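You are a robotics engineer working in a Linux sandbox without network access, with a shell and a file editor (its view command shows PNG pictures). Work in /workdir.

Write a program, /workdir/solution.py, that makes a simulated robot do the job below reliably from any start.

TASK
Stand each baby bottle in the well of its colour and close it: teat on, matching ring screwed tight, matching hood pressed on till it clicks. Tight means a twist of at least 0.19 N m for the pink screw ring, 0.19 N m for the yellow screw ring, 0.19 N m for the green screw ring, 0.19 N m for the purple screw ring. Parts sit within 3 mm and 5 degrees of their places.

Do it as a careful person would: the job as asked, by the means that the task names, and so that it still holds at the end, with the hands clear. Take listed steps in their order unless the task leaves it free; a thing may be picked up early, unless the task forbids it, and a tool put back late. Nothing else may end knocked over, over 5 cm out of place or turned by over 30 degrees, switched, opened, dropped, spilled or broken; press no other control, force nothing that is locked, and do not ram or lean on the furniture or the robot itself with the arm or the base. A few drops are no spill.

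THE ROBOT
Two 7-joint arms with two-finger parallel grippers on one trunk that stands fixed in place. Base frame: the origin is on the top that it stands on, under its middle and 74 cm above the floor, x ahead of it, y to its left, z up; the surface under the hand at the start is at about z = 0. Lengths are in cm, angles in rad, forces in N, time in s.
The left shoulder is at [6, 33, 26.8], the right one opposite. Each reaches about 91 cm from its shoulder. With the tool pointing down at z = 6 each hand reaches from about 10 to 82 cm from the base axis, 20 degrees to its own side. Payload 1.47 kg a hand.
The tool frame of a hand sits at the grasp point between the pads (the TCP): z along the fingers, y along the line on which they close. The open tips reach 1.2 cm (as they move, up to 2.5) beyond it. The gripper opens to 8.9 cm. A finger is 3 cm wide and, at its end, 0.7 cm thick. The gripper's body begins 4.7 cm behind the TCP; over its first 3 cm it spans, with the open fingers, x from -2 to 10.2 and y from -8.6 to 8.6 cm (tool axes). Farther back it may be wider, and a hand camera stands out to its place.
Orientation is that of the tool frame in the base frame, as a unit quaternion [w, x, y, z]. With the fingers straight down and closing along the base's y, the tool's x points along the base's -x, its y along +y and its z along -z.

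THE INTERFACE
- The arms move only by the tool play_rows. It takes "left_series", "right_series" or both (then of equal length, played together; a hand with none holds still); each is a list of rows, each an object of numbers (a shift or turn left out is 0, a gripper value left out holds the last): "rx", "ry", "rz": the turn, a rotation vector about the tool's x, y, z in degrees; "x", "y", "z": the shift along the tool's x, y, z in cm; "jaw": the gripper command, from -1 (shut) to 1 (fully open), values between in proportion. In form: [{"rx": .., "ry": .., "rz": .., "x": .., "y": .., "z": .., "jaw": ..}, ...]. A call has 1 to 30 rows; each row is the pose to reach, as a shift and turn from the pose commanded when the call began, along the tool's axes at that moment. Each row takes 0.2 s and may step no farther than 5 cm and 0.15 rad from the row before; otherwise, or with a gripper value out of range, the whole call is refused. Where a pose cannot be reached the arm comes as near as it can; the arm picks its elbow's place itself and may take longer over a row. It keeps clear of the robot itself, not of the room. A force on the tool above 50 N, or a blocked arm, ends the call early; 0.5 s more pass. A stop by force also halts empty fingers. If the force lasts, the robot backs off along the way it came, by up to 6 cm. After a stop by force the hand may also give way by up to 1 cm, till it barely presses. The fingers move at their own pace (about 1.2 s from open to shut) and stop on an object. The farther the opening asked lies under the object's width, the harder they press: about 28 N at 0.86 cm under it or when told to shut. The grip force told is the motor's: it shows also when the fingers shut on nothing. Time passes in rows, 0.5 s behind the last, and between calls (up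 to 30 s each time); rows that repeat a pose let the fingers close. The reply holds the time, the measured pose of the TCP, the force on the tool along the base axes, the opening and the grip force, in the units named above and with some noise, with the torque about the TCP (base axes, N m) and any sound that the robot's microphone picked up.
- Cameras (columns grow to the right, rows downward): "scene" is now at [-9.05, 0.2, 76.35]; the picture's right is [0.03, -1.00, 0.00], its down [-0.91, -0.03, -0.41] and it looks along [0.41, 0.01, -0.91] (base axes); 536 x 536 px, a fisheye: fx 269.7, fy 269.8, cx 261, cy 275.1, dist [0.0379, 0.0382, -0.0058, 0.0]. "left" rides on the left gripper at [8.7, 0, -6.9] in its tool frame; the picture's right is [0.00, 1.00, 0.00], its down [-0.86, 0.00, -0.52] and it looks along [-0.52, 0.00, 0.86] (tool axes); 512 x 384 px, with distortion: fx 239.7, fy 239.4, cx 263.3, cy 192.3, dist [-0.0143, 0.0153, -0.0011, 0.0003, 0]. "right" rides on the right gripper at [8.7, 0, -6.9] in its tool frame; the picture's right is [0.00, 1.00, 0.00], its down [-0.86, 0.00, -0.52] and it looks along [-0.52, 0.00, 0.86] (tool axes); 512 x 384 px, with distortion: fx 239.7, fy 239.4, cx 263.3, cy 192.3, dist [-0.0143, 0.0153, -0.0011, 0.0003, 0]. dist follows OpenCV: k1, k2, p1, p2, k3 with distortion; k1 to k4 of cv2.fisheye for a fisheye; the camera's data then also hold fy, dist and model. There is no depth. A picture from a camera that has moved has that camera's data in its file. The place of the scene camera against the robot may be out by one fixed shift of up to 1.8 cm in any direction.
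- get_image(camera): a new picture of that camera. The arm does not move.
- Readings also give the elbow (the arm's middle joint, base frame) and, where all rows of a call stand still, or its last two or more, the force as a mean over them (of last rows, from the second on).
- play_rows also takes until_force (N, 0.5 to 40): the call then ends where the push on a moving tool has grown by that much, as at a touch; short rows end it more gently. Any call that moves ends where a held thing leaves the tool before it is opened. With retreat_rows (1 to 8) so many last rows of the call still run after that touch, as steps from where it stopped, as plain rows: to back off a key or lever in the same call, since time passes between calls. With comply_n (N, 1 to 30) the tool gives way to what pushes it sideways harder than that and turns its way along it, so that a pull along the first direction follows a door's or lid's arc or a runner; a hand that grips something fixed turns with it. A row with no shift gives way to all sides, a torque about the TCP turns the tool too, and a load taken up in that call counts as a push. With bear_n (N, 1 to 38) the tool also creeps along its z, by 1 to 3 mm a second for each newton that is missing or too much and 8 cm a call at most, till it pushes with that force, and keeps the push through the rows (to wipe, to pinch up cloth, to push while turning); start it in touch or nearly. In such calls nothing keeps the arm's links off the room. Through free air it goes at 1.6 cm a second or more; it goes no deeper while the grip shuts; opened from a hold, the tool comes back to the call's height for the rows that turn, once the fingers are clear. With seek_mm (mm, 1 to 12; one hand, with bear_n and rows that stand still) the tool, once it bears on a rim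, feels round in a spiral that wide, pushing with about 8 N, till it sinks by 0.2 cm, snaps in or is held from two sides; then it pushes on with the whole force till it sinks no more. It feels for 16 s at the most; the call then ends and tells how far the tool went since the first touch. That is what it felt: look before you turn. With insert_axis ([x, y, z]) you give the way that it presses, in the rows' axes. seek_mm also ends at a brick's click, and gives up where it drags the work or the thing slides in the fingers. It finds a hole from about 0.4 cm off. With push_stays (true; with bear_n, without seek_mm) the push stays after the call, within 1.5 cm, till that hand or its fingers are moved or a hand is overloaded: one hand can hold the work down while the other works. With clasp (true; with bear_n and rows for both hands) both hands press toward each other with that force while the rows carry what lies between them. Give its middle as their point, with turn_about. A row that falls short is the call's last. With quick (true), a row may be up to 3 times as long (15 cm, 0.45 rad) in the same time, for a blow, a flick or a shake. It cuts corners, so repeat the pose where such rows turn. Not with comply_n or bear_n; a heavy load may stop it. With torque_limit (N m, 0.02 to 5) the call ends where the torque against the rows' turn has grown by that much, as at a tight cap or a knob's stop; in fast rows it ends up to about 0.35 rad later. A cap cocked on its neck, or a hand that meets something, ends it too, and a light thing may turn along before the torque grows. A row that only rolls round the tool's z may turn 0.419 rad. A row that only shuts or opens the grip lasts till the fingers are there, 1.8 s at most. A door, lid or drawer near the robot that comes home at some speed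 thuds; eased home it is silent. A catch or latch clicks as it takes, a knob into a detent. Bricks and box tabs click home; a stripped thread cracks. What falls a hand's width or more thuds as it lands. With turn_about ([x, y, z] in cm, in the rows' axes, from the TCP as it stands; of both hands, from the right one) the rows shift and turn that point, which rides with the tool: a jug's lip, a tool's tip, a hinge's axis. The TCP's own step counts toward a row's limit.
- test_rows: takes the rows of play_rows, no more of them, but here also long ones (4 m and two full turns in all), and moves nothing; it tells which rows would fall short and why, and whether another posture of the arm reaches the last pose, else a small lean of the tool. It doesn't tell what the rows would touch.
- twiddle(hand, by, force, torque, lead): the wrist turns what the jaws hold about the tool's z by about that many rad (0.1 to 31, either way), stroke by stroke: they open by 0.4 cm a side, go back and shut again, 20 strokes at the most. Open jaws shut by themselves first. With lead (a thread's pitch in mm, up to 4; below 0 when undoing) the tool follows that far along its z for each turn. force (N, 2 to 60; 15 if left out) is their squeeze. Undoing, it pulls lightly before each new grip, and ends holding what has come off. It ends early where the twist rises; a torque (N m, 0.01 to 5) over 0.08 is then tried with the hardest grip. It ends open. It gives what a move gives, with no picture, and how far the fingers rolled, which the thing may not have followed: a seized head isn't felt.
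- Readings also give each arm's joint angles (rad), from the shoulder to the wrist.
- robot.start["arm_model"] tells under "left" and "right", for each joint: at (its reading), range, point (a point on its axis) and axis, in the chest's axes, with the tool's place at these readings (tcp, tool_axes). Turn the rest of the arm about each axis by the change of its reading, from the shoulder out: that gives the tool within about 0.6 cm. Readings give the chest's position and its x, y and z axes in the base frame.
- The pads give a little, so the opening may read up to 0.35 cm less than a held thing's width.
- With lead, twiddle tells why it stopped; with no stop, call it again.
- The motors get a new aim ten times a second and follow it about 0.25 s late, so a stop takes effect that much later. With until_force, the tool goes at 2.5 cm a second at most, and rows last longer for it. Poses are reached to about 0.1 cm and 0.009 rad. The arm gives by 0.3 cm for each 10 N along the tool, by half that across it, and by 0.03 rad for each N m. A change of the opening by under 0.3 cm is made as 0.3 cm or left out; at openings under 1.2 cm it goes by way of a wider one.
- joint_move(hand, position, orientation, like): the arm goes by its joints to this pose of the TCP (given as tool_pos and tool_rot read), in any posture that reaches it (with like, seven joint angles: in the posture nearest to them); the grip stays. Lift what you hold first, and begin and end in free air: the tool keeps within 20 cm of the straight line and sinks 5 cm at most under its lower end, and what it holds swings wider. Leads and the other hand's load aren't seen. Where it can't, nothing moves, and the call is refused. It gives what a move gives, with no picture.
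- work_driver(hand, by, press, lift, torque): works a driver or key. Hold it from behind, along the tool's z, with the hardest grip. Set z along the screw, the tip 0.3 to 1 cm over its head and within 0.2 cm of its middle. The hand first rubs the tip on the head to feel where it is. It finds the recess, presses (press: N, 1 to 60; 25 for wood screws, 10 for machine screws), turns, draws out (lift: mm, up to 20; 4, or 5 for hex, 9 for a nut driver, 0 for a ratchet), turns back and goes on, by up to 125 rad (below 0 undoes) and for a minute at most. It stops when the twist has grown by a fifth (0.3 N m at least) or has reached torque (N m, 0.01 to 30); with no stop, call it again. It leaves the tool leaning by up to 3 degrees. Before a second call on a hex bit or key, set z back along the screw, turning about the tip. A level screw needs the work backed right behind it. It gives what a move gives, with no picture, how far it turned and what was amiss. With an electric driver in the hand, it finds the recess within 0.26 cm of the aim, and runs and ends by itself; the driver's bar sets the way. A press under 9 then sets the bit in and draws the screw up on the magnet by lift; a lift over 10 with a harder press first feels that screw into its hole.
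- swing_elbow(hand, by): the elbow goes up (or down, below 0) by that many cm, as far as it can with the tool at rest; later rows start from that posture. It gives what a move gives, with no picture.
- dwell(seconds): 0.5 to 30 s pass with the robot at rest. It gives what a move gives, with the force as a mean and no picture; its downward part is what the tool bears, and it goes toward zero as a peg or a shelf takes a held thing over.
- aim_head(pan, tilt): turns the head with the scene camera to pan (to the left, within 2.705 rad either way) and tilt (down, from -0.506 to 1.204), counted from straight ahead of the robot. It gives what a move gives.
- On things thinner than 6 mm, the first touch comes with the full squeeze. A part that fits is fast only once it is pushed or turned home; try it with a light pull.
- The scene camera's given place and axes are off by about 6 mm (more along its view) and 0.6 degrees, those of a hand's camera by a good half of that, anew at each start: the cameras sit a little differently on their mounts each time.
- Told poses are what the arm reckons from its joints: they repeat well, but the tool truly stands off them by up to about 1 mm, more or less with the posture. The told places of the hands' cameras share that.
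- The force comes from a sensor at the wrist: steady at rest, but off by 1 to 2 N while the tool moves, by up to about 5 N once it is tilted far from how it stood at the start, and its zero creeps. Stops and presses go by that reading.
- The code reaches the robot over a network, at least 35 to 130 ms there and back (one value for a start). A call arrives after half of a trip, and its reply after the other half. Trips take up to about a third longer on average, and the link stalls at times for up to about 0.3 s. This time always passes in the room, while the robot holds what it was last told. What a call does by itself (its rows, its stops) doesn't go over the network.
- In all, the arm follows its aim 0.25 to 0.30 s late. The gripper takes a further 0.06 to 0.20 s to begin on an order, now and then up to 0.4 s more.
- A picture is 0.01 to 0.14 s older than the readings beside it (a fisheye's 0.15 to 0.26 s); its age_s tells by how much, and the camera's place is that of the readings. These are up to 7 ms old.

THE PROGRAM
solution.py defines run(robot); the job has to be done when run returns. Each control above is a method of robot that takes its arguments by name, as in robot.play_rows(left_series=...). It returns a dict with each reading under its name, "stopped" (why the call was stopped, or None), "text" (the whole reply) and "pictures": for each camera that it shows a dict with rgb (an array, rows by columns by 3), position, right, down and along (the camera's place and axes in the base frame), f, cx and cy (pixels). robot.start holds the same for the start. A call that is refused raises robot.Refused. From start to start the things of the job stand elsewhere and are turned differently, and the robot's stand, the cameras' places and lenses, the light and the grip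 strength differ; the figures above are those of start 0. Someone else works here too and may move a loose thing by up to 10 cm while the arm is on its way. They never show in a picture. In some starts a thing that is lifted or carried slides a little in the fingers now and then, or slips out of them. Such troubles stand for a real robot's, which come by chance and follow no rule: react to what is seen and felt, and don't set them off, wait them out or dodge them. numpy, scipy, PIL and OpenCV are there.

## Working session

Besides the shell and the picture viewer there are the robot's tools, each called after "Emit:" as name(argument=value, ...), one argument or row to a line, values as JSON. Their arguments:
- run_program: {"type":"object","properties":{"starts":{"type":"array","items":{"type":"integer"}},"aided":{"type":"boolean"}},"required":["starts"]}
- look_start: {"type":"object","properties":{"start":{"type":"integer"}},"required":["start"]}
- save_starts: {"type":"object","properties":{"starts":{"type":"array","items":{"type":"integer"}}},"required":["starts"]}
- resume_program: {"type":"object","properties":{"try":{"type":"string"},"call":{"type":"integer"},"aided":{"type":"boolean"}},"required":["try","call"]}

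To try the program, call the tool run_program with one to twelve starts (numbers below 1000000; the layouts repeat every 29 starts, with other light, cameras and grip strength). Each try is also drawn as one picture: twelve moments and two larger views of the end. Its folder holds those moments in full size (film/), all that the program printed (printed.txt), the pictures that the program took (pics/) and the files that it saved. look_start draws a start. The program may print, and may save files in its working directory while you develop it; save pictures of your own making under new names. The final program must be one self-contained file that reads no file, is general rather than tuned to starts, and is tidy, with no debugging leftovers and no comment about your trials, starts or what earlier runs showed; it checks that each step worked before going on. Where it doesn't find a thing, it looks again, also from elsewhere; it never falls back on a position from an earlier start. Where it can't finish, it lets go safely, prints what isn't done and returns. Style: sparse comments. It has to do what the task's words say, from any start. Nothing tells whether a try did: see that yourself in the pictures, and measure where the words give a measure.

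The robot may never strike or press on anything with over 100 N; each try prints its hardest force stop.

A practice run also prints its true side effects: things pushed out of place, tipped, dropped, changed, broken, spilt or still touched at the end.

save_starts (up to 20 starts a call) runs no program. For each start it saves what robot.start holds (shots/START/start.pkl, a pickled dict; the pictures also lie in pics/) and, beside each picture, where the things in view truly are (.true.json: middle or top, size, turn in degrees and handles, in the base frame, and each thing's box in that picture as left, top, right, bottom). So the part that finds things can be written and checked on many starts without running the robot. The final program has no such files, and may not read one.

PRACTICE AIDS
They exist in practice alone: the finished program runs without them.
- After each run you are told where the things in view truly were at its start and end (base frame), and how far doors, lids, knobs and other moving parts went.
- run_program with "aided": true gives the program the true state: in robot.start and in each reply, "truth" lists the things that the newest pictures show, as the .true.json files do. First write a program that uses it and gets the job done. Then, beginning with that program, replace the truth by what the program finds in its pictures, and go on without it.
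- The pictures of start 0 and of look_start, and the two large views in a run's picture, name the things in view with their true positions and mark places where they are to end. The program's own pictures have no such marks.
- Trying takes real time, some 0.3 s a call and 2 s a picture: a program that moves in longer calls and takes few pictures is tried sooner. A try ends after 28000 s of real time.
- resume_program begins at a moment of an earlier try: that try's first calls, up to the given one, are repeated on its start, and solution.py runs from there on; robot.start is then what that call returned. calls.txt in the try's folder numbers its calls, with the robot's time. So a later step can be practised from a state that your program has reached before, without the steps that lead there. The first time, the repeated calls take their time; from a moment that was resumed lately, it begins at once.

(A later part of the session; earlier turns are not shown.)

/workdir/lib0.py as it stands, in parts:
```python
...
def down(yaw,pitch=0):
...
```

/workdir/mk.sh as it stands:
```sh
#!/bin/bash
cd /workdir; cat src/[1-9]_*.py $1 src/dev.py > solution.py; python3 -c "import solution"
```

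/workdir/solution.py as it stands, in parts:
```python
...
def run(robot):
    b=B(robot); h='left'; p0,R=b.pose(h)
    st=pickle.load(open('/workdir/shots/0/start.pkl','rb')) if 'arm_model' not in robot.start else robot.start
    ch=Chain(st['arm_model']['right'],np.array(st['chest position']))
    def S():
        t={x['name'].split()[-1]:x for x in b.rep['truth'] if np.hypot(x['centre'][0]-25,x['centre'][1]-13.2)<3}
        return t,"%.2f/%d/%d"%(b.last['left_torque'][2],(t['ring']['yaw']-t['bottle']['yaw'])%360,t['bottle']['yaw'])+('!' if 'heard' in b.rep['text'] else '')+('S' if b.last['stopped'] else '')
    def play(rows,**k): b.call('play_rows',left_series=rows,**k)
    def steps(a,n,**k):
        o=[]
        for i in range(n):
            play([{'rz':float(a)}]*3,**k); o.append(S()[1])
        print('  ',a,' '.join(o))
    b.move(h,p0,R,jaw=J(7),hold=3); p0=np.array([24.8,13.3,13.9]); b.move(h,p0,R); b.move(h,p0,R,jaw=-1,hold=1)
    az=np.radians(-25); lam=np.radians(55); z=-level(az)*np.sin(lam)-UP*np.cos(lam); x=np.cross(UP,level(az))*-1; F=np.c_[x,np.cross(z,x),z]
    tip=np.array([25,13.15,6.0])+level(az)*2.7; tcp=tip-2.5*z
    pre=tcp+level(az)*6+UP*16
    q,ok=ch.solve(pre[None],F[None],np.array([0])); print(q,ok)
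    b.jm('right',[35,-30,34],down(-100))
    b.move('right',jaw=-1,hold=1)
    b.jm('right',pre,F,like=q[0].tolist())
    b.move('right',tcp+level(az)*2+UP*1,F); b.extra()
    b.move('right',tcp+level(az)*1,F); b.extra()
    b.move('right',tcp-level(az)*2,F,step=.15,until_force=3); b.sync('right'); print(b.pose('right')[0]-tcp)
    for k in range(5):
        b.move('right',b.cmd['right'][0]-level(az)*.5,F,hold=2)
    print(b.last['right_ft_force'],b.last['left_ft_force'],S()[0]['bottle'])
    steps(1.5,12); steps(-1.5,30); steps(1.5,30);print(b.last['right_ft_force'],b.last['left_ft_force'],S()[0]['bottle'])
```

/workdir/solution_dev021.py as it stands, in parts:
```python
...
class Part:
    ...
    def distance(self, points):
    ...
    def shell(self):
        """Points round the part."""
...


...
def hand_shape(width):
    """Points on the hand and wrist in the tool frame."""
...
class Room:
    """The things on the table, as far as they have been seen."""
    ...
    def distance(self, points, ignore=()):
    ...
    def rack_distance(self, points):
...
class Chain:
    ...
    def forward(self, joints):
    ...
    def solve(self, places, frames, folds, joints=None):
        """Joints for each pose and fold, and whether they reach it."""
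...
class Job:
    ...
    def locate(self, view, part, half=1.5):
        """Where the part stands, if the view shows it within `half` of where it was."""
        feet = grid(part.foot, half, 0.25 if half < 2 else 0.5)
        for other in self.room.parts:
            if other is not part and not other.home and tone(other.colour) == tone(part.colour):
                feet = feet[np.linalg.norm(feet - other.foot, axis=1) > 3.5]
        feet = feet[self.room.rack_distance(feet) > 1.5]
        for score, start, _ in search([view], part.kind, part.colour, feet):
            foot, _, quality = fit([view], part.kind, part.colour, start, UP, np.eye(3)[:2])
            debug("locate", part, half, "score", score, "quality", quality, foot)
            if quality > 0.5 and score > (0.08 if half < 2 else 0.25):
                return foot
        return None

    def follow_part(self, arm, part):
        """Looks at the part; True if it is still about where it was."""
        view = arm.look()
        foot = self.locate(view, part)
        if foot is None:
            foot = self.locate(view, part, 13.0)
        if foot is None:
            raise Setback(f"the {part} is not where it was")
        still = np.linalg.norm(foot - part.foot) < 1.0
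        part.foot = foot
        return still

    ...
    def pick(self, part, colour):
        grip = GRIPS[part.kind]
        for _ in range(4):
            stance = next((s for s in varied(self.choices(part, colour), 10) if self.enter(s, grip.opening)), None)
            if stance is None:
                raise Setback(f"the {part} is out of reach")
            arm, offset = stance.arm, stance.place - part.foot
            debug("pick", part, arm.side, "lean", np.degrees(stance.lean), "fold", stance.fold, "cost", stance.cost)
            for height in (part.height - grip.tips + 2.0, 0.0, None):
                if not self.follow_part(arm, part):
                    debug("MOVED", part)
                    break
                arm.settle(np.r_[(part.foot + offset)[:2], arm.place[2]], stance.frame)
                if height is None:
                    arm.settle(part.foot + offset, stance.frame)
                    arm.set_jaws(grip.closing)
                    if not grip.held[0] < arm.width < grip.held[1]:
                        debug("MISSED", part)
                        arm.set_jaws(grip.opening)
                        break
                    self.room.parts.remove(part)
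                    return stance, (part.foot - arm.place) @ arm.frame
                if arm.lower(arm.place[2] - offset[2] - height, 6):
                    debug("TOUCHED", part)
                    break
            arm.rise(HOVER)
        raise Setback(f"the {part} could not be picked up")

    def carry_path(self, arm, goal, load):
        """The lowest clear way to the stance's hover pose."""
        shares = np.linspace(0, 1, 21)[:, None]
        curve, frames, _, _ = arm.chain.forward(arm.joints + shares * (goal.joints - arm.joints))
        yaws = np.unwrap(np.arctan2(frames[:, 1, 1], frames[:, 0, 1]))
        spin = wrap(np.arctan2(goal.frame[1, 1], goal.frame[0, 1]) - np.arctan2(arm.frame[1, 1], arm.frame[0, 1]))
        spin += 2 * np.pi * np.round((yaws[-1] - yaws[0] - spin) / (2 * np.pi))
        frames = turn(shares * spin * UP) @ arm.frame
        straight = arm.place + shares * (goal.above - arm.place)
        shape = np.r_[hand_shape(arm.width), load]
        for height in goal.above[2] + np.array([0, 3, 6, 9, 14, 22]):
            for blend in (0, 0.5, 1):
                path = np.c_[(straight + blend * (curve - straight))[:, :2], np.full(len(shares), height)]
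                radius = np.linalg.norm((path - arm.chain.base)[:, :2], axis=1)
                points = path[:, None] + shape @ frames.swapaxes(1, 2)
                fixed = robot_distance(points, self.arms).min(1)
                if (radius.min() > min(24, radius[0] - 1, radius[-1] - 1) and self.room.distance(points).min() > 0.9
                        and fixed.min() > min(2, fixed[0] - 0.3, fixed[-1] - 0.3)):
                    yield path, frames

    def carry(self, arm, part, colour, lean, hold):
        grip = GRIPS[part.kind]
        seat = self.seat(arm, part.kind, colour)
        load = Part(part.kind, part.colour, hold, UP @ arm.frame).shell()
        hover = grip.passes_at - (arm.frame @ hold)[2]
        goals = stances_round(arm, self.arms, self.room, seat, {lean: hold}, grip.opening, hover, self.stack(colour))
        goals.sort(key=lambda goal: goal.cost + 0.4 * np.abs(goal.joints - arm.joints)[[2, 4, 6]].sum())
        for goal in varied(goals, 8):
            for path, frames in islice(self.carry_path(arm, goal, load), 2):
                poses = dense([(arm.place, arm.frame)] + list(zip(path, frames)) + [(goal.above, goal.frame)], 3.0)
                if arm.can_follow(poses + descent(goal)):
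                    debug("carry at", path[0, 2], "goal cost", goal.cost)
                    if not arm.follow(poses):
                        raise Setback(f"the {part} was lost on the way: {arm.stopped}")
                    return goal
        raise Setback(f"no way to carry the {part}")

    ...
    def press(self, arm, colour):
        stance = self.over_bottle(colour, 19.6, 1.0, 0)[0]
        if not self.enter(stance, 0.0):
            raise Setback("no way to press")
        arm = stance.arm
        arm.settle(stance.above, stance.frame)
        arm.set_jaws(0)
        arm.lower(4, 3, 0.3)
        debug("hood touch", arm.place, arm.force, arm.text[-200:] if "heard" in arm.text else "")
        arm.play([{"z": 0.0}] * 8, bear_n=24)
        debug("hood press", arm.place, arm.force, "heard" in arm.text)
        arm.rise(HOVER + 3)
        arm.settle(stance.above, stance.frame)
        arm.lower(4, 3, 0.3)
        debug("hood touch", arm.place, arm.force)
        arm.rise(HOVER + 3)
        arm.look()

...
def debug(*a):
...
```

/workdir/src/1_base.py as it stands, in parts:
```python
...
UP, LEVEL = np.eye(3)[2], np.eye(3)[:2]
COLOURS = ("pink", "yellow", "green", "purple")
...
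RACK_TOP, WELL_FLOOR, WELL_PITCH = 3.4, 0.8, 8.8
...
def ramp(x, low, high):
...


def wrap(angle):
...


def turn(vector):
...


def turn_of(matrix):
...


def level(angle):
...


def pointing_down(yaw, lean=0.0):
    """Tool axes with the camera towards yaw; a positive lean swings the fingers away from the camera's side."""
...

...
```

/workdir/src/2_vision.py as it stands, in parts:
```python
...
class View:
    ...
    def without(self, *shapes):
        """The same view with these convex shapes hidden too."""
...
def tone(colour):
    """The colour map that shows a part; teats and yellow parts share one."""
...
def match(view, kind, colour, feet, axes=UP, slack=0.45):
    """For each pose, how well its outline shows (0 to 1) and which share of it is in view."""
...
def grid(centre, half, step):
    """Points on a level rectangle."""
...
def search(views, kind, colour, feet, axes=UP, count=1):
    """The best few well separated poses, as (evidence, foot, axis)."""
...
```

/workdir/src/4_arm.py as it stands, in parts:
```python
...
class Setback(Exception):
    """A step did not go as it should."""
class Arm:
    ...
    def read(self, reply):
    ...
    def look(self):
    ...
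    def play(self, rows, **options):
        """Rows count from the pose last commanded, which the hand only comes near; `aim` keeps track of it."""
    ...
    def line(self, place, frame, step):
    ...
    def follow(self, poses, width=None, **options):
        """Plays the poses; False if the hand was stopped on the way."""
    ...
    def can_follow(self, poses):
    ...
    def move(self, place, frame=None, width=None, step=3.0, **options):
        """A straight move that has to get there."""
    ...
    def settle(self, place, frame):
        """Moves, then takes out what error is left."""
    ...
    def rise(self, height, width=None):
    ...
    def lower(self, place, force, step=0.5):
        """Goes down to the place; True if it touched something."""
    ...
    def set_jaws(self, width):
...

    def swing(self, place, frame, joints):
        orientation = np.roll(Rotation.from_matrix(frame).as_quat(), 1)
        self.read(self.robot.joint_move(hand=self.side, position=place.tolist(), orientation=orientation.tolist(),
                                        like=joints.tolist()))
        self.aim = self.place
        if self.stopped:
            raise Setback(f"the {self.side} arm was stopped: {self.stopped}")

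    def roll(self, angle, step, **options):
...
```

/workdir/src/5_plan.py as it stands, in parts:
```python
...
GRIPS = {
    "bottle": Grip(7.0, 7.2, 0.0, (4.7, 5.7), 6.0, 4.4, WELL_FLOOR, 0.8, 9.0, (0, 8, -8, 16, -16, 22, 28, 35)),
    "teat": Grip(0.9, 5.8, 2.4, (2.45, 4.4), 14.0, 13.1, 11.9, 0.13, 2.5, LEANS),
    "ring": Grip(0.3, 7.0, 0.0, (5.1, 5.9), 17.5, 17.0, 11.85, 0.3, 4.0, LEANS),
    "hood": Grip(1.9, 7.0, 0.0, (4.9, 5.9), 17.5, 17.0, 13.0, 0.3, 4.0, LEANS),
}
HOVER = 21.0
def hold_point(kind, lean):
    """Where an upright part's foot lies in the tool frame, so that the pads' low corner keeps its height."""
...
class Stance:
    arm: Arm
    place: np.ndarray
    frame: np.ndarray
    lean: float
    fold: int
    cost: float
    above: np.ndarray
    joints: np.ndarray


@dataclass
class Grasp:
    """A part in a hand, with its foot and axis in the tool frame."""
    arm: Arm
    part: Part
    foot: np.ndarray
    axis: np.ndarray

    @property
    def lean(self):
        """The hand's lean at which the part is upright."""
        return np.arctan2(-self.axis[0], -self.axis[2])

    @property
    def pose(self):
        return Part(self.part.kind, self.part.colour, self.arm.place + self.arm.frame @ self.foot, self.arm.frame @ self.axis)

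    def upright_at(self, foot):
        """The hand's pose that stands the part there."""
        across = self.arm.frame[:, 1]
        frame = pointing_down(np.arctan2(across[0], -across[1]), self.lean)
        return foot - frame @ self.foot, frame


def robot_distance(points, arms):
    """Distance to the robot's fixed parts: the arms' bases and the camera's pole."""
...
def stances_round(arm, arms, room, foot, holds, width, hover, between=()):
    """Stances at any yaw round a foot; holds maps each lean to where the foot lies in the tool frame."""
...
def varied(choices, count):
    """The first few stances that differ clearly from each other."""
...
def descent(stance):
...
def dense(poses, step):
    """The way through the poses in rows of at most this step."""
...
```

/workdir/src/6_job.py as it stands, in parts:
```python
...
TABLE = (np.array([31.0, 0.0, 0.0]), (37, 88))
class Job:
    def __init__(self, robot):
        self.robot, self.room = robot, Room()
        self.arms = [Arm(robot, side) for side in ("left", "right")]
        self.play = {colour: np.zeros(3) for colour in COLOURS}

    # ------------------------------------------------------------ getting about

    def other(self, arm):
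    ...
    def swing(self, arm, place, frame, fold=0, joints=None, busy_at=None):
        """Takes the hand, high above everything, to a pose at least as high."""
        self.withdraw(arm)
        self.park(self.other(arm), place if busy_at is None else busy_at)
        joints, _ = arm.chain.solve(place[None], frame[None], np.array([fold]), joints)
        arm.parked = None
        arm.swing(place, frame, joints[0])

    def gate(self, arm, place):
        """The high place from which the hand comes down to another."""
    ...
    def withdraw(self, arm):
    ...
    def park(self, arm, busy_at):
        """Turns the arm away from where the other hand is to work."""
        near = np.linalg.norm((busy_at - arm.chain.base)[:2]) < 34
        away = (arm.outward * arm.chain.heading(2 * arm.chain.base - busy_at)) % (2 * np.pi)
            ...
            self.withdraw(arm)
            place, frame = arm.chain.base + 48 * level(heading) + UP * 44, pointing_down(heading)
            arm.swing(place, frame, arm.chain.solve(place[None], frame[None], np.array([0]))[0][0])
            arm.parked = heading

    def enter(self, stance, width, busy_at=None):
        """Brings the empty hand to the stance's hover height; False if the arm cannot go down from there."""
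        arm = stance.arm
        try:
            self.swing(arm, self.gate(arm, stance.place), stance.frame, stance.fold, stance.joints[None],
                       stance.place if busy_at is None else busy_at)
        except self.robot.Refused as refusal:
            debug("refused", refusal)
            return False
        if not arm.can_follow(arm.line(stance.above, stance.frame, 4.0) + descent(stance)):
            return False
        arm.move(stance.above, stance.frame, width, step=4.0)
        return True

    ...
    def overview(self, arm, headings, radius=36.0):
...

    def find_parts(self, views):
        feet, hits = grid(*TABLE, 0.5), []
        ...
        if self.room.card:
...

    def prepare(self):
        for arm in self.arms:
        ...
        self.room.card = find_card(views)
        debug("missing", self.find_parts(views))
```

```bash
cd /workdir; cat lg.py ds.py vt.py lib0.py; cat t9.py
```

```text
import pickle,sys,glob,numpy as np
from scipy.spatial.transform import Rotation as Rot
np.set_printoptions(precision=2,suppress=True,linewidth=220)
def last(s=None):
    return sorted(glob.glob('runs/*' if s is None else f'runs/*_start{s}'))[-1]
def rd(d):
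    d=d if '/' in d else (last(d) if d!='-' else last())
    return d,*pickle.load(open(d+'/log.pkl','rb'))
def Rq(q): return Rot.from_quat(np.roll(q,-1)).as_matrix()
def line(i,n,a,r,truth=None):
    if 'refused' in r: return f'{i} {n} REFUSED {r["refused"][:200]}'
    h=a.get('hand') or a.get('camera') or ('left' if 'left_series' in a else 'right')
    if n=='get_image': s=f'{i} img {h}'
    elif n=='test_rows': s=f'{i} test {r["text"][:200]}'
    else:
        R=Rq(r[h+'_tool_rot']); o={k:v for k,v in a.items() if not k.endswith('series') and k not in('hand','position','orientation','like')}
        ex=[x[:150] for x in r['text'].split('\n') if not x.startswith(('left','right','chest','head','time_s','taken'))]
        s=f'{i} {n[:4]} {h[0]} n{len(a.get(h+"_series",[]))} t{r["time_s"]:.0f} {np.array(r[h+"_tool_pos"])} yaw{np.degrees(np.arctan2(R[1,1],R[0,1]))+90:.0f} ln{np.degrees(np.arccos(min(1,-R[2,2]))):.0f} F{r[h+"_ft_force"]} Tz{r[h+"_torque"][2]} w{r[h+"_grip_width"]}/{r[h+"_grip_force"]}'+(f' J{np.round(r[h+"_joint angles"],1)}' if JJ else '')+f' {o or ""} {ex or ""}'
    if truth: s+=' '+' '.join(f'{t["centre"]}/{t["tilt"]}/{t["yaw"]:.0f}' for t in r.get('truth',[]) if truth in t['name'] and (n=='get_image' or 'test' in n or np.hypot(*(np.array(t['centre'][:2])-r[h+'_tool_pos'][:2]))<25))
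    return s
JJ=False
if __name__=='__main__':
    JJ='-j' in sys.argv; A=[x for x in sys.argv if x!='-j']
    d,first,L=rd(A[1]); a=int(A[2]) if len(A)>2 else 0; b=int(A[3]) if len(A)>3 else len(L)
    notes=open(d+'/notes.txt').read().split('\n')
    for i,(n,ar,r) in enumerate(L,1):
        if a<=i<=b:
            print(line(i,n,ar,r,A[4] if len(A)>4 else None))
            for x in notes:
                if x.startswith(f'[{i}] ') and ' test ' not in x[:12]: print('     ',x[:250])
import numpy as np,cv2,json,glob,re,pickle,lg
np.set_printoptions(precision=2,suppress=True,linewidth=220)
def debug(*a): pass
def load(run):
    d,first,L=lg.rd(run)
    files=sorted((f for f in glob.glob(d+'/pics/*.png') if not f.split('/')[-1].startswith('000')),key=lambda f:int(f.split('/')[-1].split('_')[0]))
    last=first; out={}; k=0
    for i,(n,a,r) in enumerate(L,1):
        if n=='get_image':
            if k>=len(files): break
            side=a['camera']; p=dict(r['pictures'][side]); p['file']=files[k]; k+=1
            assert side in p['file'],(i,p['file'])
            e=dict(i=i,side=side,pic=p,truth=r.get('truth',[]))
            if side!='scene': e.update(tool=(np.array(last[side+'_tool_pos']),lg.Rq(last[side+'_tool_rot'])),width=last[side+'_grip_width'])
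            out[i]=e
        elif 'left_tool_pos' in r: last=r
    return d,first,L,out
def rgb(e):
    if 'rgb' not in e['pic']: e['pic']['rgb']=cv2.imread(e['pic']['file'])[...,::-1].copy()
    return e['pic']
from ds import *
exec(open('src/1_base.py').read()+open('src/2_vision.py').read())
from mont import mont
def views_of(run):
    d,first,L,P=load(run)
    gains={}
    for s in('left','right'):
        p=dict(first['pictures'][s]); p['rgb']=cv2.imread(f'{d}/pics/000_{s}.png')[...,::-1].copy(); gains[s]=white_gains([p])
    return d,first,L,P,gains
def mk(e,gains,mount):
    return View(rgb(e),e['tool'],e['width'],gains[e['side']],mount)
def kind_of(t):
    w=t['name'].split()
    return w[-1],(None if w[-1]=='teat' else w[0])
def foot_of(t): return np.array([*t['centre'][:2],t['foot_top_z'][0]])
def zoom(v,centre,items,half=70,k=4,gain=1.4):
    c=np.int32(v.project(np.array(centre))); x0,y0=np.clip(c-half,0,[512-2*half,384-2*half])
    im=cv2.resize(cv2.convertScaleAbs(v.picture['rgb'][y0:y0+2*half,x0:x0+2*half,::-1],alpha=gain),None,fx=k,fy=k,interpolation=cv2.INTER_CUBIC)
    for pts,col in items:
        for u in v.project(pts):
            if np.isfinite(u).all(): cv2.circle(im,tuple(int(round(a)) for a in (u-[x0,y0]+.5)*k-.5),1,col,-1)
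    return im
import numpy as np, cv2, pickle, json
from scipy.spatial.transform import Rotation as Rot

def quat_R(q): return Rot.from_quat([q[1],q[2],q[3],q[0]]).as_matrix()
def R_quat(R):
    q=Rot.from_matrix(R).as_quat(); return [float(q[3]),float(q[0]),float(q[1]),float(q[2])]
def down(yaw,pitch=0):
    # yaw: direction of the tool's x (camera side), degrees; pitch>0 turns the fingers away from the camera side
    a=np.radians(yaw); x=np.array([np.cos(a),np.sin(a),0]); z=np.array([0,0,-1.]); R=np.c_[x,np.cross(z,x),z]
    return R@Rot.from_rotvec([0,-np.radians(pitch),0]).as_matrix()
class B:
    def __init__(s,robot):
        s.r=robot; s.last=dict(robot.start); s.cmd={}; s.n=0
        for h in('left','right'): s.sync(h)
    def sync(s,h): s.cmd[h]=(np.array(s.last[h+'_tool_pos']),quat_R(s.last[h+'_tool_rot']))
    def pose(s,h): return np.array(s.last[h+'_tool_pos']),quat_R(s.last[h+'_tool_rot'])
    def call(s,name,**k):
        r=getattr(s.r,name)(**k); s.last.update(r); s.rep=r; return r
    def move(s,h,p=None,R=None,jaw=None,step=4.0,hold=0,**k):
        p0,R0=s.cmd[h]; p=p0 if p is None else np.array(p,float); R=R0 if R is None else R
        rv=Rot.from_matrix(R0.T@R).as_rotvec(); d=R0.T@(p-p0)
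        n=max(1,int(np.ceil(max(np.linalg.norm(d)/step,np.linalg.norm(rv)/0.14))))
        rows=[]
        for i in list(range(1,n+1))+[n]*hold:
            a=d*i/n; b=np.degrees(rv)*i/n
            row=dict(x=a[0],y=a[1],z=a[2],rx=b[0],ry=b[1],rz=b[2]); row={u:float(v) for u,v in row.items()}
            if jaw is not None: row['jaw']=float(jaw)
            rows.append(row)
        r=s.call('play_rows',**{h+'_series':rows},**k)
        if r['stopped'] or k: s.sync(h)
        else: s.cmd[h]=(p,R)
        return r
    def jm(s,h,p,R,**k):
        r=s.call('joint_move',hand=h,position=[float(v) for v in p],orientation=R_quat(R),**k); s.cmd[h]=(np.array(p,float),R); return r
    def img(s,c):
        r=s.call('get_image',camera=c); return r['pictures'][c]
    def show(s,h,tag=''):
        l=s.last; print(tag,'t',l['time_s'],'p',l[h+'_tool_pos'],'q',l[h+'_tool_rot'],'F',l[h+'_ft_force'],'T',l[h+'_torque'],'w',l[h+'_grip_width'],l[h+'_grip_force'],'J',l[h+'_joint angles'],'stop',l['stopped'])
    def extra(s):
        print('   >>',[x for x in s.rep['text'].split('\n') if not x.startswith(('left_','right_','chest','head','time_s'))])
    def truth(s,name):
        return [(t['centre'],t['yaw'],t['tilt']) for t in s.rep.get('truth',[]) if name in t['name']]
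def J(w): return w/8.9*2-1
class Arm:
    def __init__(s,m,chest):
        s.at=np.array(m['at']); s.lim=np.array(m['range']); s.pt=np.array(m['point'])+chest; a=np.array(m['axis']); s.ax=a/np.linalg.norm(a,axis=1)[:,None]
        s.tcp=np.array(m['tcp'])+chest; u,_,v=np.linalg.svd(np.array(m['tool_axes']).T); s.R=u@v
    def fk(s,q):
        Rs=Rot.from_rotvec(s.ax*(np.asarray(q)-s.at)[:,None]).as_matrix(); R=np.eye(3); t=np.zeros(3); P=[];A=[]
        for i in range(7):
            P.append(R@s.pt[i]+t); A.append(R@s.ax[i]); t=t+R@(s.pt[i]-Rs[i]@s.pt[i]); R=R@Rs[i]
        return R@s.tcp+t,R@s.R,np.array(P),np.array(A)
    def ik(s,p,R,q0=None,it=100):
        if q0 is None:
            h=np.arctan2(p[1]-s.pt[0][1],p[0]-s.pt[0][0]); sg=s.ax[0][2]; y=np.arctan2(R[1,0],R[0,0])
            q0=np.array([sg*h,0,0,1.2,0,1.2,0]); 
            if sg<0 or True:
                best=None
                for q7 in np.linspace(-3,3,13):
                    for q4 in (1.,2.):
                        q0[6]=q7; q0[3]=q4; e=Rot.from_matrix(s.fk(q0)[1].T@R).magnitude()
                        if best is None or e<best[0]: best=(e,q0.copy())
                q0=best[1]
        q=np.array(q0,float)
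        for _ in range(it):
            x,Rx,P,A=s.fk(q); e=np.r_[(p-x)/30,Rot.from_matrix(R@Rx.T).as_rotvec()]
            Jm=np.r_[np.cross(A,x-P).T/30,A.T]; Jp=Jm.T@np.linalg.inv(Jm@Jm.T+1e-4*np.eye(6))
            n=np.zeros(7); n[2]=-0.3*q[2]
            d=Jp@e+(np.eye(7)-Jp@Jm)@n; d*=min(1,0.3/(np.abs(d).max()+1e-9)); q=np.clip(q+d,s.lim[:,0]+.03,s.lim[:,1]-.03)
        return q,np.linalg.norm(e)
def go(b,h,p,R):
    a=Arm(b.r.start['arm_model'][h],np.array(b.r.start['chest position'])); q,e=a.ik(np.array(p,float),R)
    assert e<0.01,(q,e)
    b.jm(h,p,R,like=[float(v) for v in q]); print('   like',q.round(2),b.last[h+'_joint angles'])
def sh(b,h,tag):
    l=b.last; print(tag,'t',l['time_s'],'p',l[h+'_tool_pos'],'F',l[h+'_ft_force'],'T',l[h+'_torque'],'w',l[h+'_grip_width'],l[h+'_grip_force'],'J',l[h+'_joint angles']); b.extra()
def tw(b,W,rad=3):
    print('      ',[(t['name'].split()[-1],t['centre'],t['yaw'],t['tilt']) for t in b.rep.get('truth',[]) if np.hypot(t['centre'][0]-W[0],t['centre'][1]-W[1])<rad])
def sh(b,h,tag):
    l=b.last; R=quat_R(l[h+'_tool_rot']); print(tag,'t',l['time_s'],'p',l[h+'_tool_pos'],'yaw %.1f'%np.degrees(np.arctan2(R[1,0],R[0,0])),'F',l[h+'_ft_force'],'T',l[h+'_torque'],'w',l[h+'_grip_width'],l[h+'_grip_force'],'q7',l[h+'_joint angles'][6],[x[:230] for x in b.rep['text'].split('\n') if not x.startswith(('left','right','chest','head','time_s','taken'))])
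def roll(b,h,deg,step=12,hold=0,jaw=None,**k):
    n=int(np.ceil(abs(deg)/step)); rows=[dict(rz=deg*i/n) for i in list(range(1,n+1))+[n]*hold]
    if jaw is not None:
        for r in rows: r['jaw']=jaw
    b.call('play_rows',**{h+'_series':rows},**k); b.sync(h)
import pickle,time
exec(''.join(open(f'src/{n}.py').read() for n in('1_base','2_vision','3_space','4_arm','5_plan')))
np.set_printoptions(precision=1,suppress=True,linewidth=200)
class Rb: start=pickle.load(open('shots/0/start.pkl','rb'))
arms=[Arm(Rb,s) for s in('left','right')]
L=pickle.load(open('layouts.pkl','rb'))
GR=dict(bottle=(9.5,7.2,.8),teat=(3.4,5.6,11.9),ring=(2.5,7.0,11.85),hood=(4.7,7.0,13.0))
LE=np.radians([0,8,-8,16,-16,24,-24])
for s in map(int,__import__("sys").argv[1:]):
    t0=time.time(); room=Room(); l=L[s]
    room.wells={c:l['rack']*[1,1,0]+[0,8.7*(1.5-i),4] for i,c in enumerate(COLOURS)}
    room.card=(np.array([60.,l['rack'][1],0]),0.)
    for t in l['things']:
        k=t['name'].split()[-1]; c=t['name'].split()[0]
        if k=='leaflet': room.card=(np.r_[t['centre'][:2],0],np.radians(t['yaw']+90))
        else: room.parts.append(Part(k,None if k=='teat' else c,np.r_[t['centre'][:2],0]))
    for k in('bottle','teat','ring','hood'):
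        ps=[p for p in room.parts if p.kind==k and not p.home]
        if k=='teat': ps.sort(key=lambda p:-p.foot[1])
        for i,p in enumerate(ps):
            c=p.colour or COLOURS[i]; z,w,zt=GR[k]; tgt=room.wells[c]*[1,1,0]+UP*zt; best=None
            for a in arms:
                A=stances_round(a,arms,room,p.foot+UP*z,LE,w,z+14 if k=='bottle' else 20,[p])
                B=stances_round(a,arms,room,tgt+UP*z,LE,w,24,[p]+[q for q in room.parts if q.home==c])
                for x in A:
                    y=next((y for y in B if y.lean==x.lean),None)
                    if y and (best is None or x.cost+y.cost<best[0]): best=(x.cost+y.cost,x,y)
            if best is None: print(s,p,p.foot[:2],'NONE')
            elif best[0]>6:
                _,x,y=best; print(s,p,p.foot[:2],x.arm.side,'cost %.1f %.1f lean %.0f yaw %.0f'%(x.cost,y.cost,np.degrees(x.lean),np.degrees(np.arctan2(x.frame[1,0],x.frame[0,0]))),x.joints)
            p.foot=tgt-(UP*.5 if k in('ring','hood') else 0); p.home=c
print(time.time()-t0)
```

```bash
cd /workdir; cp -r src src_v2; python3 - <<'EOF'
import re
p='src/6_job.py'; s=open(p).read()
s=s.replace('''        self.play = {colour: np.zeros(3) for colour in COLOURS}
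''','''        self.play = {colour: np.zeros(3) for colour in COLOURS}
        self.done = {colour: 0 for colour in COLOURS}
        self.grasp = None
''')
s=s.replace('''        joints, _ = arm.chain.solve(place[None], frame[None], np.array([fold]), joints)
        arm.parked = None
        arm.swing(place, frame, joints[0])
''','''        arm.parked = None
        arm.sweep(place, frame, fold, joints)
''')
s=s.replace('''            place, frame = arm.chain.base + 48 * level(heading) + UP * 44, pointing_down(heading)
            arm.swing(place, frame, arm.chain.solve(place[None], frame[None], np.array([0]))[0][0])
''','''            arm.sweep(*arm.aloft(heading))
''')
s=s.replace('''    def enter(self, stance, width, busy_at=None):
        """Brings the empty hand to the stance's hover height; False if the arm cannot go down from there."""
        arm = stance.arm
        try:
            self.swing(arm, self.gate(arm, stance.place), stance.frame, stance.fold, stance.joints[None],
                       stance.place if busy_at is None else busy_at)
        except self.robot.Refused as refusal:
            debug("refused", refusal)
            return False
        if not arm.can_follow(arm.line(stance.above, stance.frame, 4.0) + descent(stance)):
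            return False
''','''    def enter(self, stance, width, onward=()):
        """Brings the empty hand to the stance's hover height; False if the arm cannot go down and onward from there."""
        arm = stance.arm
        try:
            self.swing(arm, self.gate(arm, stance.place), stance.frame, stance.fold, stance.joints[None], stance.place)
        except self.robot.Refused as refusal:
            debug("refused", refusal)
            return False
        if not arm.can_follow(arm.line(stance.above, stance.frame, 4.0) + descent(stance) + list(onward)):
            return False
''')
i=s.index('    def find_parts(self, views):'); j=s.index('    def prepare(self):')
s=s[:i]+'''    def missing(self):
        wanted = [(kind, None if kind == "teat" else colour) for kind in GRIPS for colour in COLOURS]
        for part in self.room.parts:
            wanted.remove((part.kind, part.colour))
        return wanted

    def find_parts(self, views):
        feet, hits, wanted = grid(*TABLE, 0.5), [], self.missing()
        feet = feet[(self.room.rack_distance(feet) > 1.5) & (robot_distance(feet, self.arms) > 1.0)]
        if self.room.card:
            feet = feet[Room(card=self.room.card).distance(feet) > 0]
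        views = [view.without(*(part.shell() for part in self.room.parts)) for view in views]
        for kind, colour in dict.fromkeys(wanted):
            hits += [(score, kind, colour, foot)
                     for score, foot, _ in search(views, kind, colour, feet, count=2 + wanted.count((kind, colour)))]
        for score, kind, colour, foot in sorted(hits, key=lambda hit: -hit[0]):
            if (kind, colour) in wanted and all(np.linalg.norm(foot - part.foot) > 3.8 for part in self.room.parts):
                wanted.remove((kind, colour))
                self.room.parts.append(Part(kind, colour, foot))
                debug("found", kind, colour, foot, score)
            else:
                debug("  rejected", kind, colour, foot, score)
        debug("missing", wanted)

    def survey(self, views=()):
        """Finds all loose parts afresh, looking from more places as long as one is missing."""
        views, placed = list(views), [part for part in self.room.parts if part.home]
        for headings, radius in (((-65, -5, 55), 36), ((-35, 25, 85), 28), ((-50, -10, 30, 70), 52))[bool(views):]:
            if views:
                self.room.parts = placed[:]
                self.find_parts(views)
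                if not self.missing():
                    return
            for arm in sorted(self.arms, key=lambda arm: arm.parked is not None):
                views += self.overview(arm, headings, radius)
        self.room.parts = placed[:]
        self.find_parts(views)

'''+s[j:]
s=s.replace('''        debug("missing", self.find_parts(views))''','''        self.survey(views)''')
open(p,'w').write(s)

p='src/4_arm.py'; s=open(p).read()
i=s.index('    def swing(self, place, frame, joints):'); j=s.index('    def roll(')
s=s[:i]+'''    def aloft(self, heading):
        return self.chain.base + 48 * level(heading) + UP * 44, pointing_down(heading)

    def swing(self, place, frame, fold=0, joints=None):
        joints, _ = self.chain.solve(place[None], frame[None], np.array([fold]), joints)
        orientation = np.roll(Rotation.from_matrix(frame).as_quat(), 1)
        self.read(self.robot.joint_move(hand=self.side, position=place.tolist(), orientation=orientation.tolist(),
                                        like=joints[0].tolist()))
        self.aim = self.place
        if self.stopped:
            raise Setback(f"the {self.side} arm was stopped: {self.stopped}")

    def sweep(self, place, frame, fold=0, joints=None):
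        """Swings round the base, a quarter turn at a time."""
        start, end = self.chain.heading(self.place), self.chain.heading(place)
        for heading in np.linspace(start, end, int(abs(end - start) / 1.75) + 2)[1:-1]:
            self.swing(*self.aloft(heading))
        self.swing(place, frame, fold, joints)

'''+s[j:]
s+='''
    def bear(self, force, rows=6):
        self.play([{"z": 0.0}] * rows, bear_n=force)
'''
open(p,'w').write(s)
EOF
cat > src/7_work.py <<'EOF'

    # ------------------------------------------------------------ keeping track of the parts

    def locate(self, view, part, half=1.5):
        """Where the part stands, if the view shows it within `half` of where it was."""
        feet = grid(part.foot, half, 0.25 if half < 2 else 0.5)
        for other in self.room.parts:
            if other is not part and not other.home and tone(other.colour) == tone(part.colour):
                feet = feet[np.linalg.norm(feet - other.foot, axis=1) > 3.5]
        feet = feet[self.room.rack_distance(feet) > 1.5]
        for score, start, _ in search([view], part.kind, part.colour, feet):
            foot, _, quality = fit([view], part.kind, part.colour, start, UP, LEVEL)
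            debug("locate", part, half, "score", score, "quality", quality, foot)
            if quality > 0.5 and score > (0.08 if half < 2 else 0.25):
                return foot
        return None

    def follow_part(self, arm, part):
        """Looks at the part and its neighbours; True if they are all still about where they were."""
        view, still = arm.look(), True
        for other in self.room.parts:
            if other is not part and not other.home:
                score, share = match(view, other.kind, other.colour, grid(other.foot, 0.6, 0.3))
                foot = self.locate(view, other, 12.0) if score.max() < 0.4 else None
                if foot is not None and np.linalg.norm(foot - other.foot) > 1.5:
                    debug("NEIGHBOUR MOVED", other, other.foot, foot)
                    other.foot, still = foot, False
        foot = self.locate(view, part)
        if foot is None:
            foot = self.locate(view, part, 13.0)
        if foot is None:
            raise Setback(f"the {part} is not where it was")
        still &= np.linalg.norm(foot - part.foot) < 1.0
        part.foot = foot
        return still

    def inspect(self, view, resting=False):
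        """Finds how the part lies in the hand."""
        grasp = self.grasp
        arm, pose = grasp.arm, grasp.pose
        across = arm.frame[:, 1]
        ahead = np.cross(UP, across)
        squash = np.eye(3) - np.outer(across, across) * (1 - arm.width / 3.5) * (pose.kind == "teat")
        if resting:
            shifts, pivots = [0.3 * ahead, 0.05 * across], ()
        elif pose.kind == "bottle":
            shifts, pivots = [0.2 * ahead, 0.05 * across, 0.4 * UP], 0.06 * across
        else:
            shifts, pivots = [0.1 * ahead, 0.05 * across, 0.2 * UP], 0.03 * across
        foot, axis, quality = fit([view], pose.kind, pose.colour, pose.foot, pose.axis, shifts, pivots,
                                  arm.place + arm.frame[:, 2] * 1.5, squash, clear_foot=True)
        debug("in hand", pose, "quality", quality, "shift", (foot - pose.foot) @ arm.frame, "pivot",
              np.degrees(np.cross(pose.axis, axis) @ across), "foot", foot)
        if quality > 0.35:
            grasp.foot, grasp.axis = (foot - arm.place) @ arm.frame, axis @ arm.frame
        return quality

    def sight_seat(self, arm, view, colour):
        """Corrects the place of the well, or of the bottle that stands in it."""
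        if self.stack(colour):
            kind, start = "bottle", np.r_[self.seat(arm, "bottle", colour)[:2], WELL_FLOOR]
        else:
            kind, start = "well", arm.wells[colour]
        foot, _, quality = fit([view], kind, colour, start, UP, 0.1 * LEVEL)
        debug("seat", kind, colour, "quality", quality, "shift", foot - start, foot)
        if quality > 0.35 and np.linalg.norm((foot - arm.wells[colour])[:2]) < 0.5:
            self.play[colour] = (foot - arm.wells[colour]) * [1, 1, 0]

    # ------------------------------------------------------------ picking up and setting down

    def stack(self, colour):
        return [part for part in self.room.parts if part.home == colour]

    def seat(self, arm, kind, colour):
        return np.r_[(arm.wells[colour] + self.play[colour])[:2], GRIPS[kind].rests_at]

    def choices(self, part, colour=None, room=None):
        """(cost, stance) to pick the part up with, counting how well it suits setting it on that bottle, if any."""
        grip, rated, room = GRIPS[part.kind], [], room or self.room
        holds = {lean: hold_point(part.kind, lean) for lean in np.radians(grip.leans)}
        for arm in self.arms:
            picks = stances_round(arm, self.arms, room, part.foot, holds, grip.opening, HOVER, [part])
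            best = {pick.lean: 0.0 for pick in picks}
            if colour and picks:
                puts = stances_round(arm, self.arms, room, self.seat(arm, part.kind, colour),
                                     {lean: holds[lean] for lean in best}, grip.opening, HOVER + 3,
                                     [other for other in room.parts if other.home == colour])
                best = {put.lean: put.cost for put in puts[::-1]}
            rated += [(pick.cost + best[pick.lean], pick) for pick in picks if pick.lean in best]
        return sorted(rated, key=lambda entry: entry[0])

    def pick(self, part, colour=None):
        """Takes the part; False if no stance will do."""
        grip = GRIPS[part.kind]
        for _ in range(4):
            choices = varied([stance for _, stance in self.choices(part, colour)], 12)
            stance = next((stance for stance in choices if self.enter(stance, grip.opening)), None)
            if stance is None:
                return False
            arm, offset = stance.arm, stance.place - part.foot
            debug("pick", part, arm.side, "lean", np.degrees(stance.lean), "fold", stance.fold, "cost", stance.cost)
            for height in (part.height - grip.tips + 1.5, 0.0):
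                if not self.follow_part(arm, part):
                    debug("MOVED", part)
                    break
                arm.settle(np.r_[(part.foot + offset)[:2], arm.aim[2]], stance.frame)
                if arm.lower(part.foot + offset + UP * height, 6):
                    debug("TOUCHED", part)
                    break
            else:
                arm.set_jaws(grip.closing)
                self.grasp = Grasp(arm, part, (part.foot - arm.place) @ arm.frame * [1, 0, 1], UP @ arm.frame)
                if self.grasp.holds and self.inspect(arm.look(), resting=True) > 0.35:
                    self.room.parts.remove(part)
                    return True
                debug("MISSED", part)
                self.grasp = None
                arm.set_jaws(grip.opening)
            arm.rise(HOVER)
        raise Setback(f"the {part} could not be picked up")

    def carry_path(self, arm, goal, load):
        """The lowest clear way to the stance's hover pose."""
        shares = np.linspace(0, 1, 21)[:, None]
        curve, frames, _, _ = arm.chain.forward(arm.joints + shares * (goal.joints - arm.joints))
        yaws = np.unwrap(np.arctan2(frames[:, 1, 1], frames[:, 0, 1]))
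        spin = wrap(np.arctan2(goal.frame[1, 1], goal.frame[0, 1]) - np.arctan2(arm.frame[1, 1], arm.frame[0, 1]))
        spin += 2 * np.pi * np.round((yaws[-1] - yaws[0] - spin) / (2 * np.pi))
        frames = turn(shares * spin * UP) @ arm.frame
        straight = arm.place + shares * (goal.above - arm.place)
        shape = np.r_[hand_shape(arm.width), load]
        for height in goal.above[2] + np.array([0, 3, 6, 9, 14, 22]):
            for blend in (0, 0.5, 1):
                path = np.c_[(straight + blend * (curve - straight))[:, :2], np.full(len(shares), height)]
                radius = np.linalg.norm((path - arm.chain.base)[:, :2], axis=1)
                points = path[:, None] + shape @ frames.swapaxes(1, 2)
                fixed = robot_distance(points, self.arms).min(1)
                if (radius.min() > min(24, radius[0] - 1, radius[-1] - 1) and self.room.distance(points).min() > 0.9
                        and fixed.min() > min(2, fixed[0] - 0.3, fixed[-1] - 0.3)):
                    yield path, frames

    def carry(self, seat, height, between=()):
        """Takes the held part to this height over the seat; False if there is no way."""
        grasp = self.grasp
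        arm, load = grasp.arm, Part(grasp.part.kind, None, grasp.foot, grasp.axis).shell()
        goals = stances_round(arm, self.arms, self.room, seat, {grasp.lean: grasp.foot}, GRIPS[grasp.part.kind].opening,
                              height - (arm.frame @ grasp.foot)[2], between)
        goals.sort(key=lambda goal: goal.cost + 0.4 * np.abs(goal.joints - arm.joints)[[2, 4, 6]].sum())
        for goal in varied(goals, 8):
            for path, frames in islice(self.carry_path(arm, goal, load), 2):
                poses = dense([(arm.place, arm.frame)] + list(zip(path, frames)) + [(goal.above, goal.frame)], 3.0)
                if arm.can_follow(poses + descent(goal)):
                    debug("carry at", path[0, 2], "goal cost", goal.cost)
                    if not arm.follow(poses) or not grasp.holds:
                        raise Setback(f"the {grasp.part} did not get there: {arm.stopped}")
                    return True
        return False

    def release(self, foot, home=None):
        arm, part = self.grasp.arm, self.grasp.part
        part.foot, part.axis, part.home = foot, UP, home
        self.room.parts.append(part)
        self.grasp = None
        arm.set_jaws(GRIPS[part.kind].opening)
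        arm.rise(HOVER + 2)

    def free_spots(self, near):
        """Places on the table that are clear and easy for both arms, nearest first."""
        spots = grid(np.array([34.0, 0, 0]), (24, 50), 2.0)
        cost = np.linalg.norm(spots - near, axis=1) / 25 + 8 * ramp(self.room.distance(spots + UP * 2), 13, 5) ** 2
        cost += 6 * ramp(robot_distance(spots, self.arms), 20, 8) + 100 * (self.room.distance(spots + UP * 2) < 5)
        cost += 3 * ramp(np.max([np.linalg.norm(spots - arm.chain.base, axis=1) for arm in self.arms], 0), 58, 75)
        for _ in range(5):
            spot = spots[cost.argmin()]
            cost[np.linalg.norm(spots - spot, axis=1) < 10] = np.inf
            yield spot

    def set_aside(self):
        """Stands the held part on a free place on the table."""
        grasp = self.grasp
        spot = next((spot for spot in self.free_spots(grasp.pose.foot) if self.carry(spot, 3.0)), None)
        if spot is None:
            raise Setback(f"there is no place for the {grasp.part}")
        self.inspect(grasp.arm.look())
        grasp.arm.settle(*grasp.upright_at(spot + UP * 1.5))
        grasp.arm.lower(grasp.upright_at(spot - UP * 0.4)[0], 4, 0.25)
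        debug("aside", grasp.part, grasp.pose.foot)
        self.release(spot)

    def insert(self, colour):
        """Lowers the part into its place; it is let go only once it has gone all the way down."""
        grasp = self.grasp
        arm, part, grip = grasp.arm, grasp.part, GRIPS[grasp.part.kind]
        for attempt in range(6):
            view = arm.look()
            self.inspect(view)
            self.sight_seat(arm, view.without(grasp.pose.shell()), colour)
            seat = self.seat(arm, part.kind, colour) + level(2.4 * attempt) * 0.06 * max(attempt - 1, 0)
            arm.settle(*grasp.upright_at(np.r_[seat[:2], grip.aims_at]))
            touched = arm.lower(grasp.upright_at(seat - UP * 0.5)[0], grip.push, 0.25)
            high = grasp.pose.foot[2] - seat[2]
            debug("put", part, touched, "high", high, "off", grasp.pose.foot - seat, arm.force)
            if not grasp.holds:
                raise Setback(f"the {part} slipped out")
            if high < grip.leeway:
                break
            arm.move(grasp.upright_at(np.r_[seat[:2], grip.aims_at])[0])
        else:
            raise Setback(f"the {part} does not go into its place")
        if part.kind == "hood":
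            arm.lower(arm.place - UP * 1.4, 17, 0.1)
            debug("hood", grasp.pose.foot, arm.stopped, "heard" in arm.text)
        self.inspect(arm.look())
        self.release(seat, colour)
        view = arm.look()
        self.sight_seat(arm, view, colour)
        debug("check", fit([view], part.kind, part.colour, seat, UP, 0.2 * LEVEL, 0.1 * LEVEL))

    def relay(self, part):
        debug("RELAY", part)
        if not self.pick(part):
            raise Setback(f"the {part} is out of reach")
        self.set_aside()

    def bring(self, colour, kind):
        loose = [part for part in self.room.parts if part.kind == kind and part.colour in (None, colour) and not part.home]
        if not loose:
            raise Setback(f"no {kind} was found")
        part = max(loose, key=lambda part: part.foot[1])
        for _ in range(3):
            if not self.pick(part, colour):
                self.relay(part)
            elif self.carry(self.seat(self.grasp.arm, kind, colour), GRIPS[kind].passes_at, self.stack(colour)):
                return self.insert(colour)
            else:
                self.set_aside()
        raise Setback(f"there is no way to take the {part} to its place")

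    def clear_corners(self):
        """Moves out the parts that would be hard to get at once the bottles stand in the rack."""
        for part in [part for part in self.room.parts if part.kind != "bottle"]:
            later = Room([other for other in self.room.parts if other.kind != "bottle"], self.room.wells, self.room.card)
            later.parts += [Part(kind, None, np.r_[well[:2], GRIPS[kind].rests_at], home=colour)
                            for kind in ("bottle", "hood") for colour, well in self.room.wells.items()]
            if robot_distance(part.foot, self.arms) < 14:
                costs = [min([cost for cost, _ in self.choices(part, room=room)] + [99]) for room in (self.room, later)]
                debug("corner", part, part.foot, costs)
                if costs[1] > max(11, costs[0] + 3):
                    self.relay(part)

    # ------------------------------------------------------------ closing a bottle

    def over_bottle(self, colour, height, width):
        return [stance for arm in self.arms for stance in
                stances_round(arm, self.arms, self.room, np.r_[self.seat(arm, "ring", colour)[:2], height],
                              {0.0: np.zeros(3)}, width, HOVER + 1, self.stack(colour))]

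    def strokes(self, colour):
        """(stance, angle) for each unbroken range through which a wrist can roll over the bottle, best first."""
        runs = []
        stances = self.over_bottle(colour, 14.0, 7.0)
        for stance in sorted(stances, key=lambda s: (s.arm.side, s.fold, s.joints[6])):
            last = runs[-1][-1] if runs else None
            if last and last.arm is stance.arm and last.fold == stance.fold and stance.joints[6] - last.joints[6] < 0.25:
                runs[-1].append(stance)
            else:
                runs.append([stance])
        spans = [run[skip:skip + count] for run in runs for count in (31, 16, 8) for skip in range(0, len(run), count // 4 + 1)]
        spans = sorted((run for run in spans if len(run) > 6), key=lambda run: np.mean([s.cost for s in run]) + 90 / len(run))
        return [(run[0], run[-1].joints[6] - run[0].joints[6]) for run in spans]

    def screw(self, colour):
        for stance, span in self.strokes(colour)[:12]:
            rolled = [(stance.place, stance.frame @ turn(UP * angle)) for angle in np.linspace(0, span, 6)[1:]]
            if self.enter(stance, 7.0, rolled):
                break
        else:
            raise Setback("no hand gets at the ring")
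        arm = stance.arm
        debug("screw", arm.side, "fold", stance.fold, "span", span, "cost", stance.cost)
        self.sight_seat(arm, arm.look(), colour)
        spot, sunk = self.seat(arm, "ring", colour) * [1, 1, 0], 0.0

        def stroke(place, closing, widths, angle, step, press, twist):
            """Grips the ring, turns it under a push and comes back; gives the turn and how far the ring sank."""
            arm.settle(place, stance.frame)
            arm.set_jaws(closing)
            if not widths[0] < arm.width < widths[1]:
                debug("WIDTH", arm.width)
                raise Setback("the ring is not where it should be")
            arm.bear(press)
            top = arm.place[2]
            debug("  pressed", arm.width, arm.place - spot, arm.force, arm.torque)
            arm.roll(angle, step, bear_n=press, torque_limit=float(np.clip(twist - arm.torque[2], 0.2, 0.6)))
            tight, sank = "torque" in (arm.stopped or ""), top - arm.place[2]
            turned = (turn_of(stance.frame.T @ arm.frame)[2] + 0.3) % (2 * np.pi) - 0.3
            debug("  turned", turned, tight, "sank", sank, arm.place - spot, arm.force, arm.torque, arm.width)
            if not arm.stopped:
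                arm.bear(1.0)
            arm.set_jaws(7.0)
            arm.move(spot + UP * 16.0)
            arm.roll(-turned, 0.4)
            return tight, turned, sank

        for _ in range(int(22 / span)):
            tight, turned, sank = stroke(spot + UP * (14.3 - min(sunk, 0.5)), 4.0, GRIPS["ring"].held, span, 0.3, 11, 0.3)
            sunk += sank
            if tight or sunk > 0.35 and sank < 0.025 * turned:
                break
        stops = 0
        for attempt in range(8):
            tight, turned, _ = stroke(spot + UP * 15.0, 3.6, (4.3, 5.1), min(span, 1.6), 0.06, 37, 0.36)
            stops += tight
            if stops >= 2 and tight and turned < 0.4:
                break
        else:
            raise Setback("the ring does not get tight")
        arm.rise(HOVER + 2)
        view = arm.look()
        self.sight_seat(arm, view, colour)
        debug("check", fit([view], "ring", colour, spot + UP * 11.3, UP, 0.2 * LEVEL, 0.1 * LEVEL))

    def press(self, colour):
        choices = varied(sorted(self.over_bottle(colour, 19.0, 1.0), key=lambda stance: stance.cost), 10)
        stance = next((stance for stance in choices if self.enter(stance, 0.0)), None)
        if stance is None:
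            raise Setback("no hand gets at the hood")
        arm = stance.arm
        arm.set_jaws(0)
        arm.settle(stance.above, stance.frame)
        arm.lower(stance.place, 3, 0.25)
        debug("hood touch", arm.place, arm.force, "heard" in arm.text)
        arm.lower(arm.place - UP * 1.6, 24, 0.1)
        debug("hood press", arm.place, arm.force, "heard" in arm.text)
        arm.rise(HOVER + 3)
        arm.look()

    # ------------------------------------------------------------ the whole job

    def recover(self):
        """Frees the hands and finds out where everything is now."""
        if self.grasp and self.grasp.holds:
            self.grasp.arm.rise(min(self.grasp.arm.place[2] + 3, HOVER))
            self.set_aside()
        for arm in self.arms:
            if arm.parked is None:
                arm.look()
                arm.set_jaws(7.0)
                self.withdraw(arm)
                arm.look()
        self.grasp = None
        self.survey()

    def persist(self, action, *args):
        for _ in range(3):
            try:
                action(*args)
                return True
            except Setback as setback:
                print(*args, setback)
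                debug("SETBACK", setback)
                self.recover()
        return False

    def work(self):
        self.persist(self.clear_corners)
        steps = [[(self.bring, "bottle")], [(self.bring, "teat")], [(self.bring, "ring"), (self.screw,)],
                 [(self.bring, "hood"), (self.press,)]]
        for number, actions in enumerate(steps):
            for colour in COLOURS:
                debug("=====", colour, number)
                if self.done[colour] == number and all(self.persist(action, colour, *args) for action, *args in actions):
                    self.done[colour] += 1
        for arm in self.arms:
            self.withdraw(arm)
        print(self.done)


def run(robot):
    job = Job(robot)
    job.prepare()
    job.work()
EOF
python3 - <<'EOF'
p='/workdir/src/5_plan.py'; s=open(p).read()
s=s.replace('''    @property
    def pose(self):''','''    @property
    def holds(self):
        narrow, wide = GRIPS[self.part.kind].held
        return narrow < self.arm.width < wide

    @property
    def pose(self):''')
open(p,'w').write(s)
import pickle
st=pickle.load(open('/workdir/shots/0/start.pkl','rb'))
print(st['arm_model']['left']['axis'], st['arm_model']['left']['range'])
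EOF
./mk.sh
```

```text
[[0.0, 0.0, -1.0], [0.8784, 0.478, 0.0], [0.2143, -0.3938, -0.8939], [0.6313, 0.7542, -0.1809], [-0.7353, 0.6562, 0.1697], [0.666, 0.746, 0.0011], [0.001, -0.0023, 1.0]] [[-3.05433, 3.05433], [-2.02458, 2.05949], [-3.05433, 3.05433], [-0.05236, 3.15905], [-3.05433, 3.05433], [-1.65806, 3.10669], [-3.05433, 3.05433]]
```

```bash
cd /workdir; python3 - <<'EOF'
p='src/5_plan.py'; s=open(p).read()
s=s.replace('''    above: np.ndarray
    joints: np.ndarray
''','''    above: np.ndarray
    joints: np.ndarray

    @property
    def roll(self):
        """The last joint's angle, counted about the tool's z."""
        return self.joints[6] * np.sign(self.arm.chain.axes[6] @ self.arm.chain.tool[:, 2])
''')
open(p,'w').write(s)
p='src/7_work.py'; s=open(p).read()
s=s.replace("(s.arm.side, s.fold, s.joints[6])","(s.arm.side, s.fold, s.roll)").replace("stance.joints[6] - last.joints[6] < 0.25","stance.roll - last.roll < 0.25").replace("run[-1].joints[6] - run[0].joints[6]","run[-1].roll - run[0].roll")
open(p,'w').write(s)
EOF
./mk.sh
```

```text
(no output)
```

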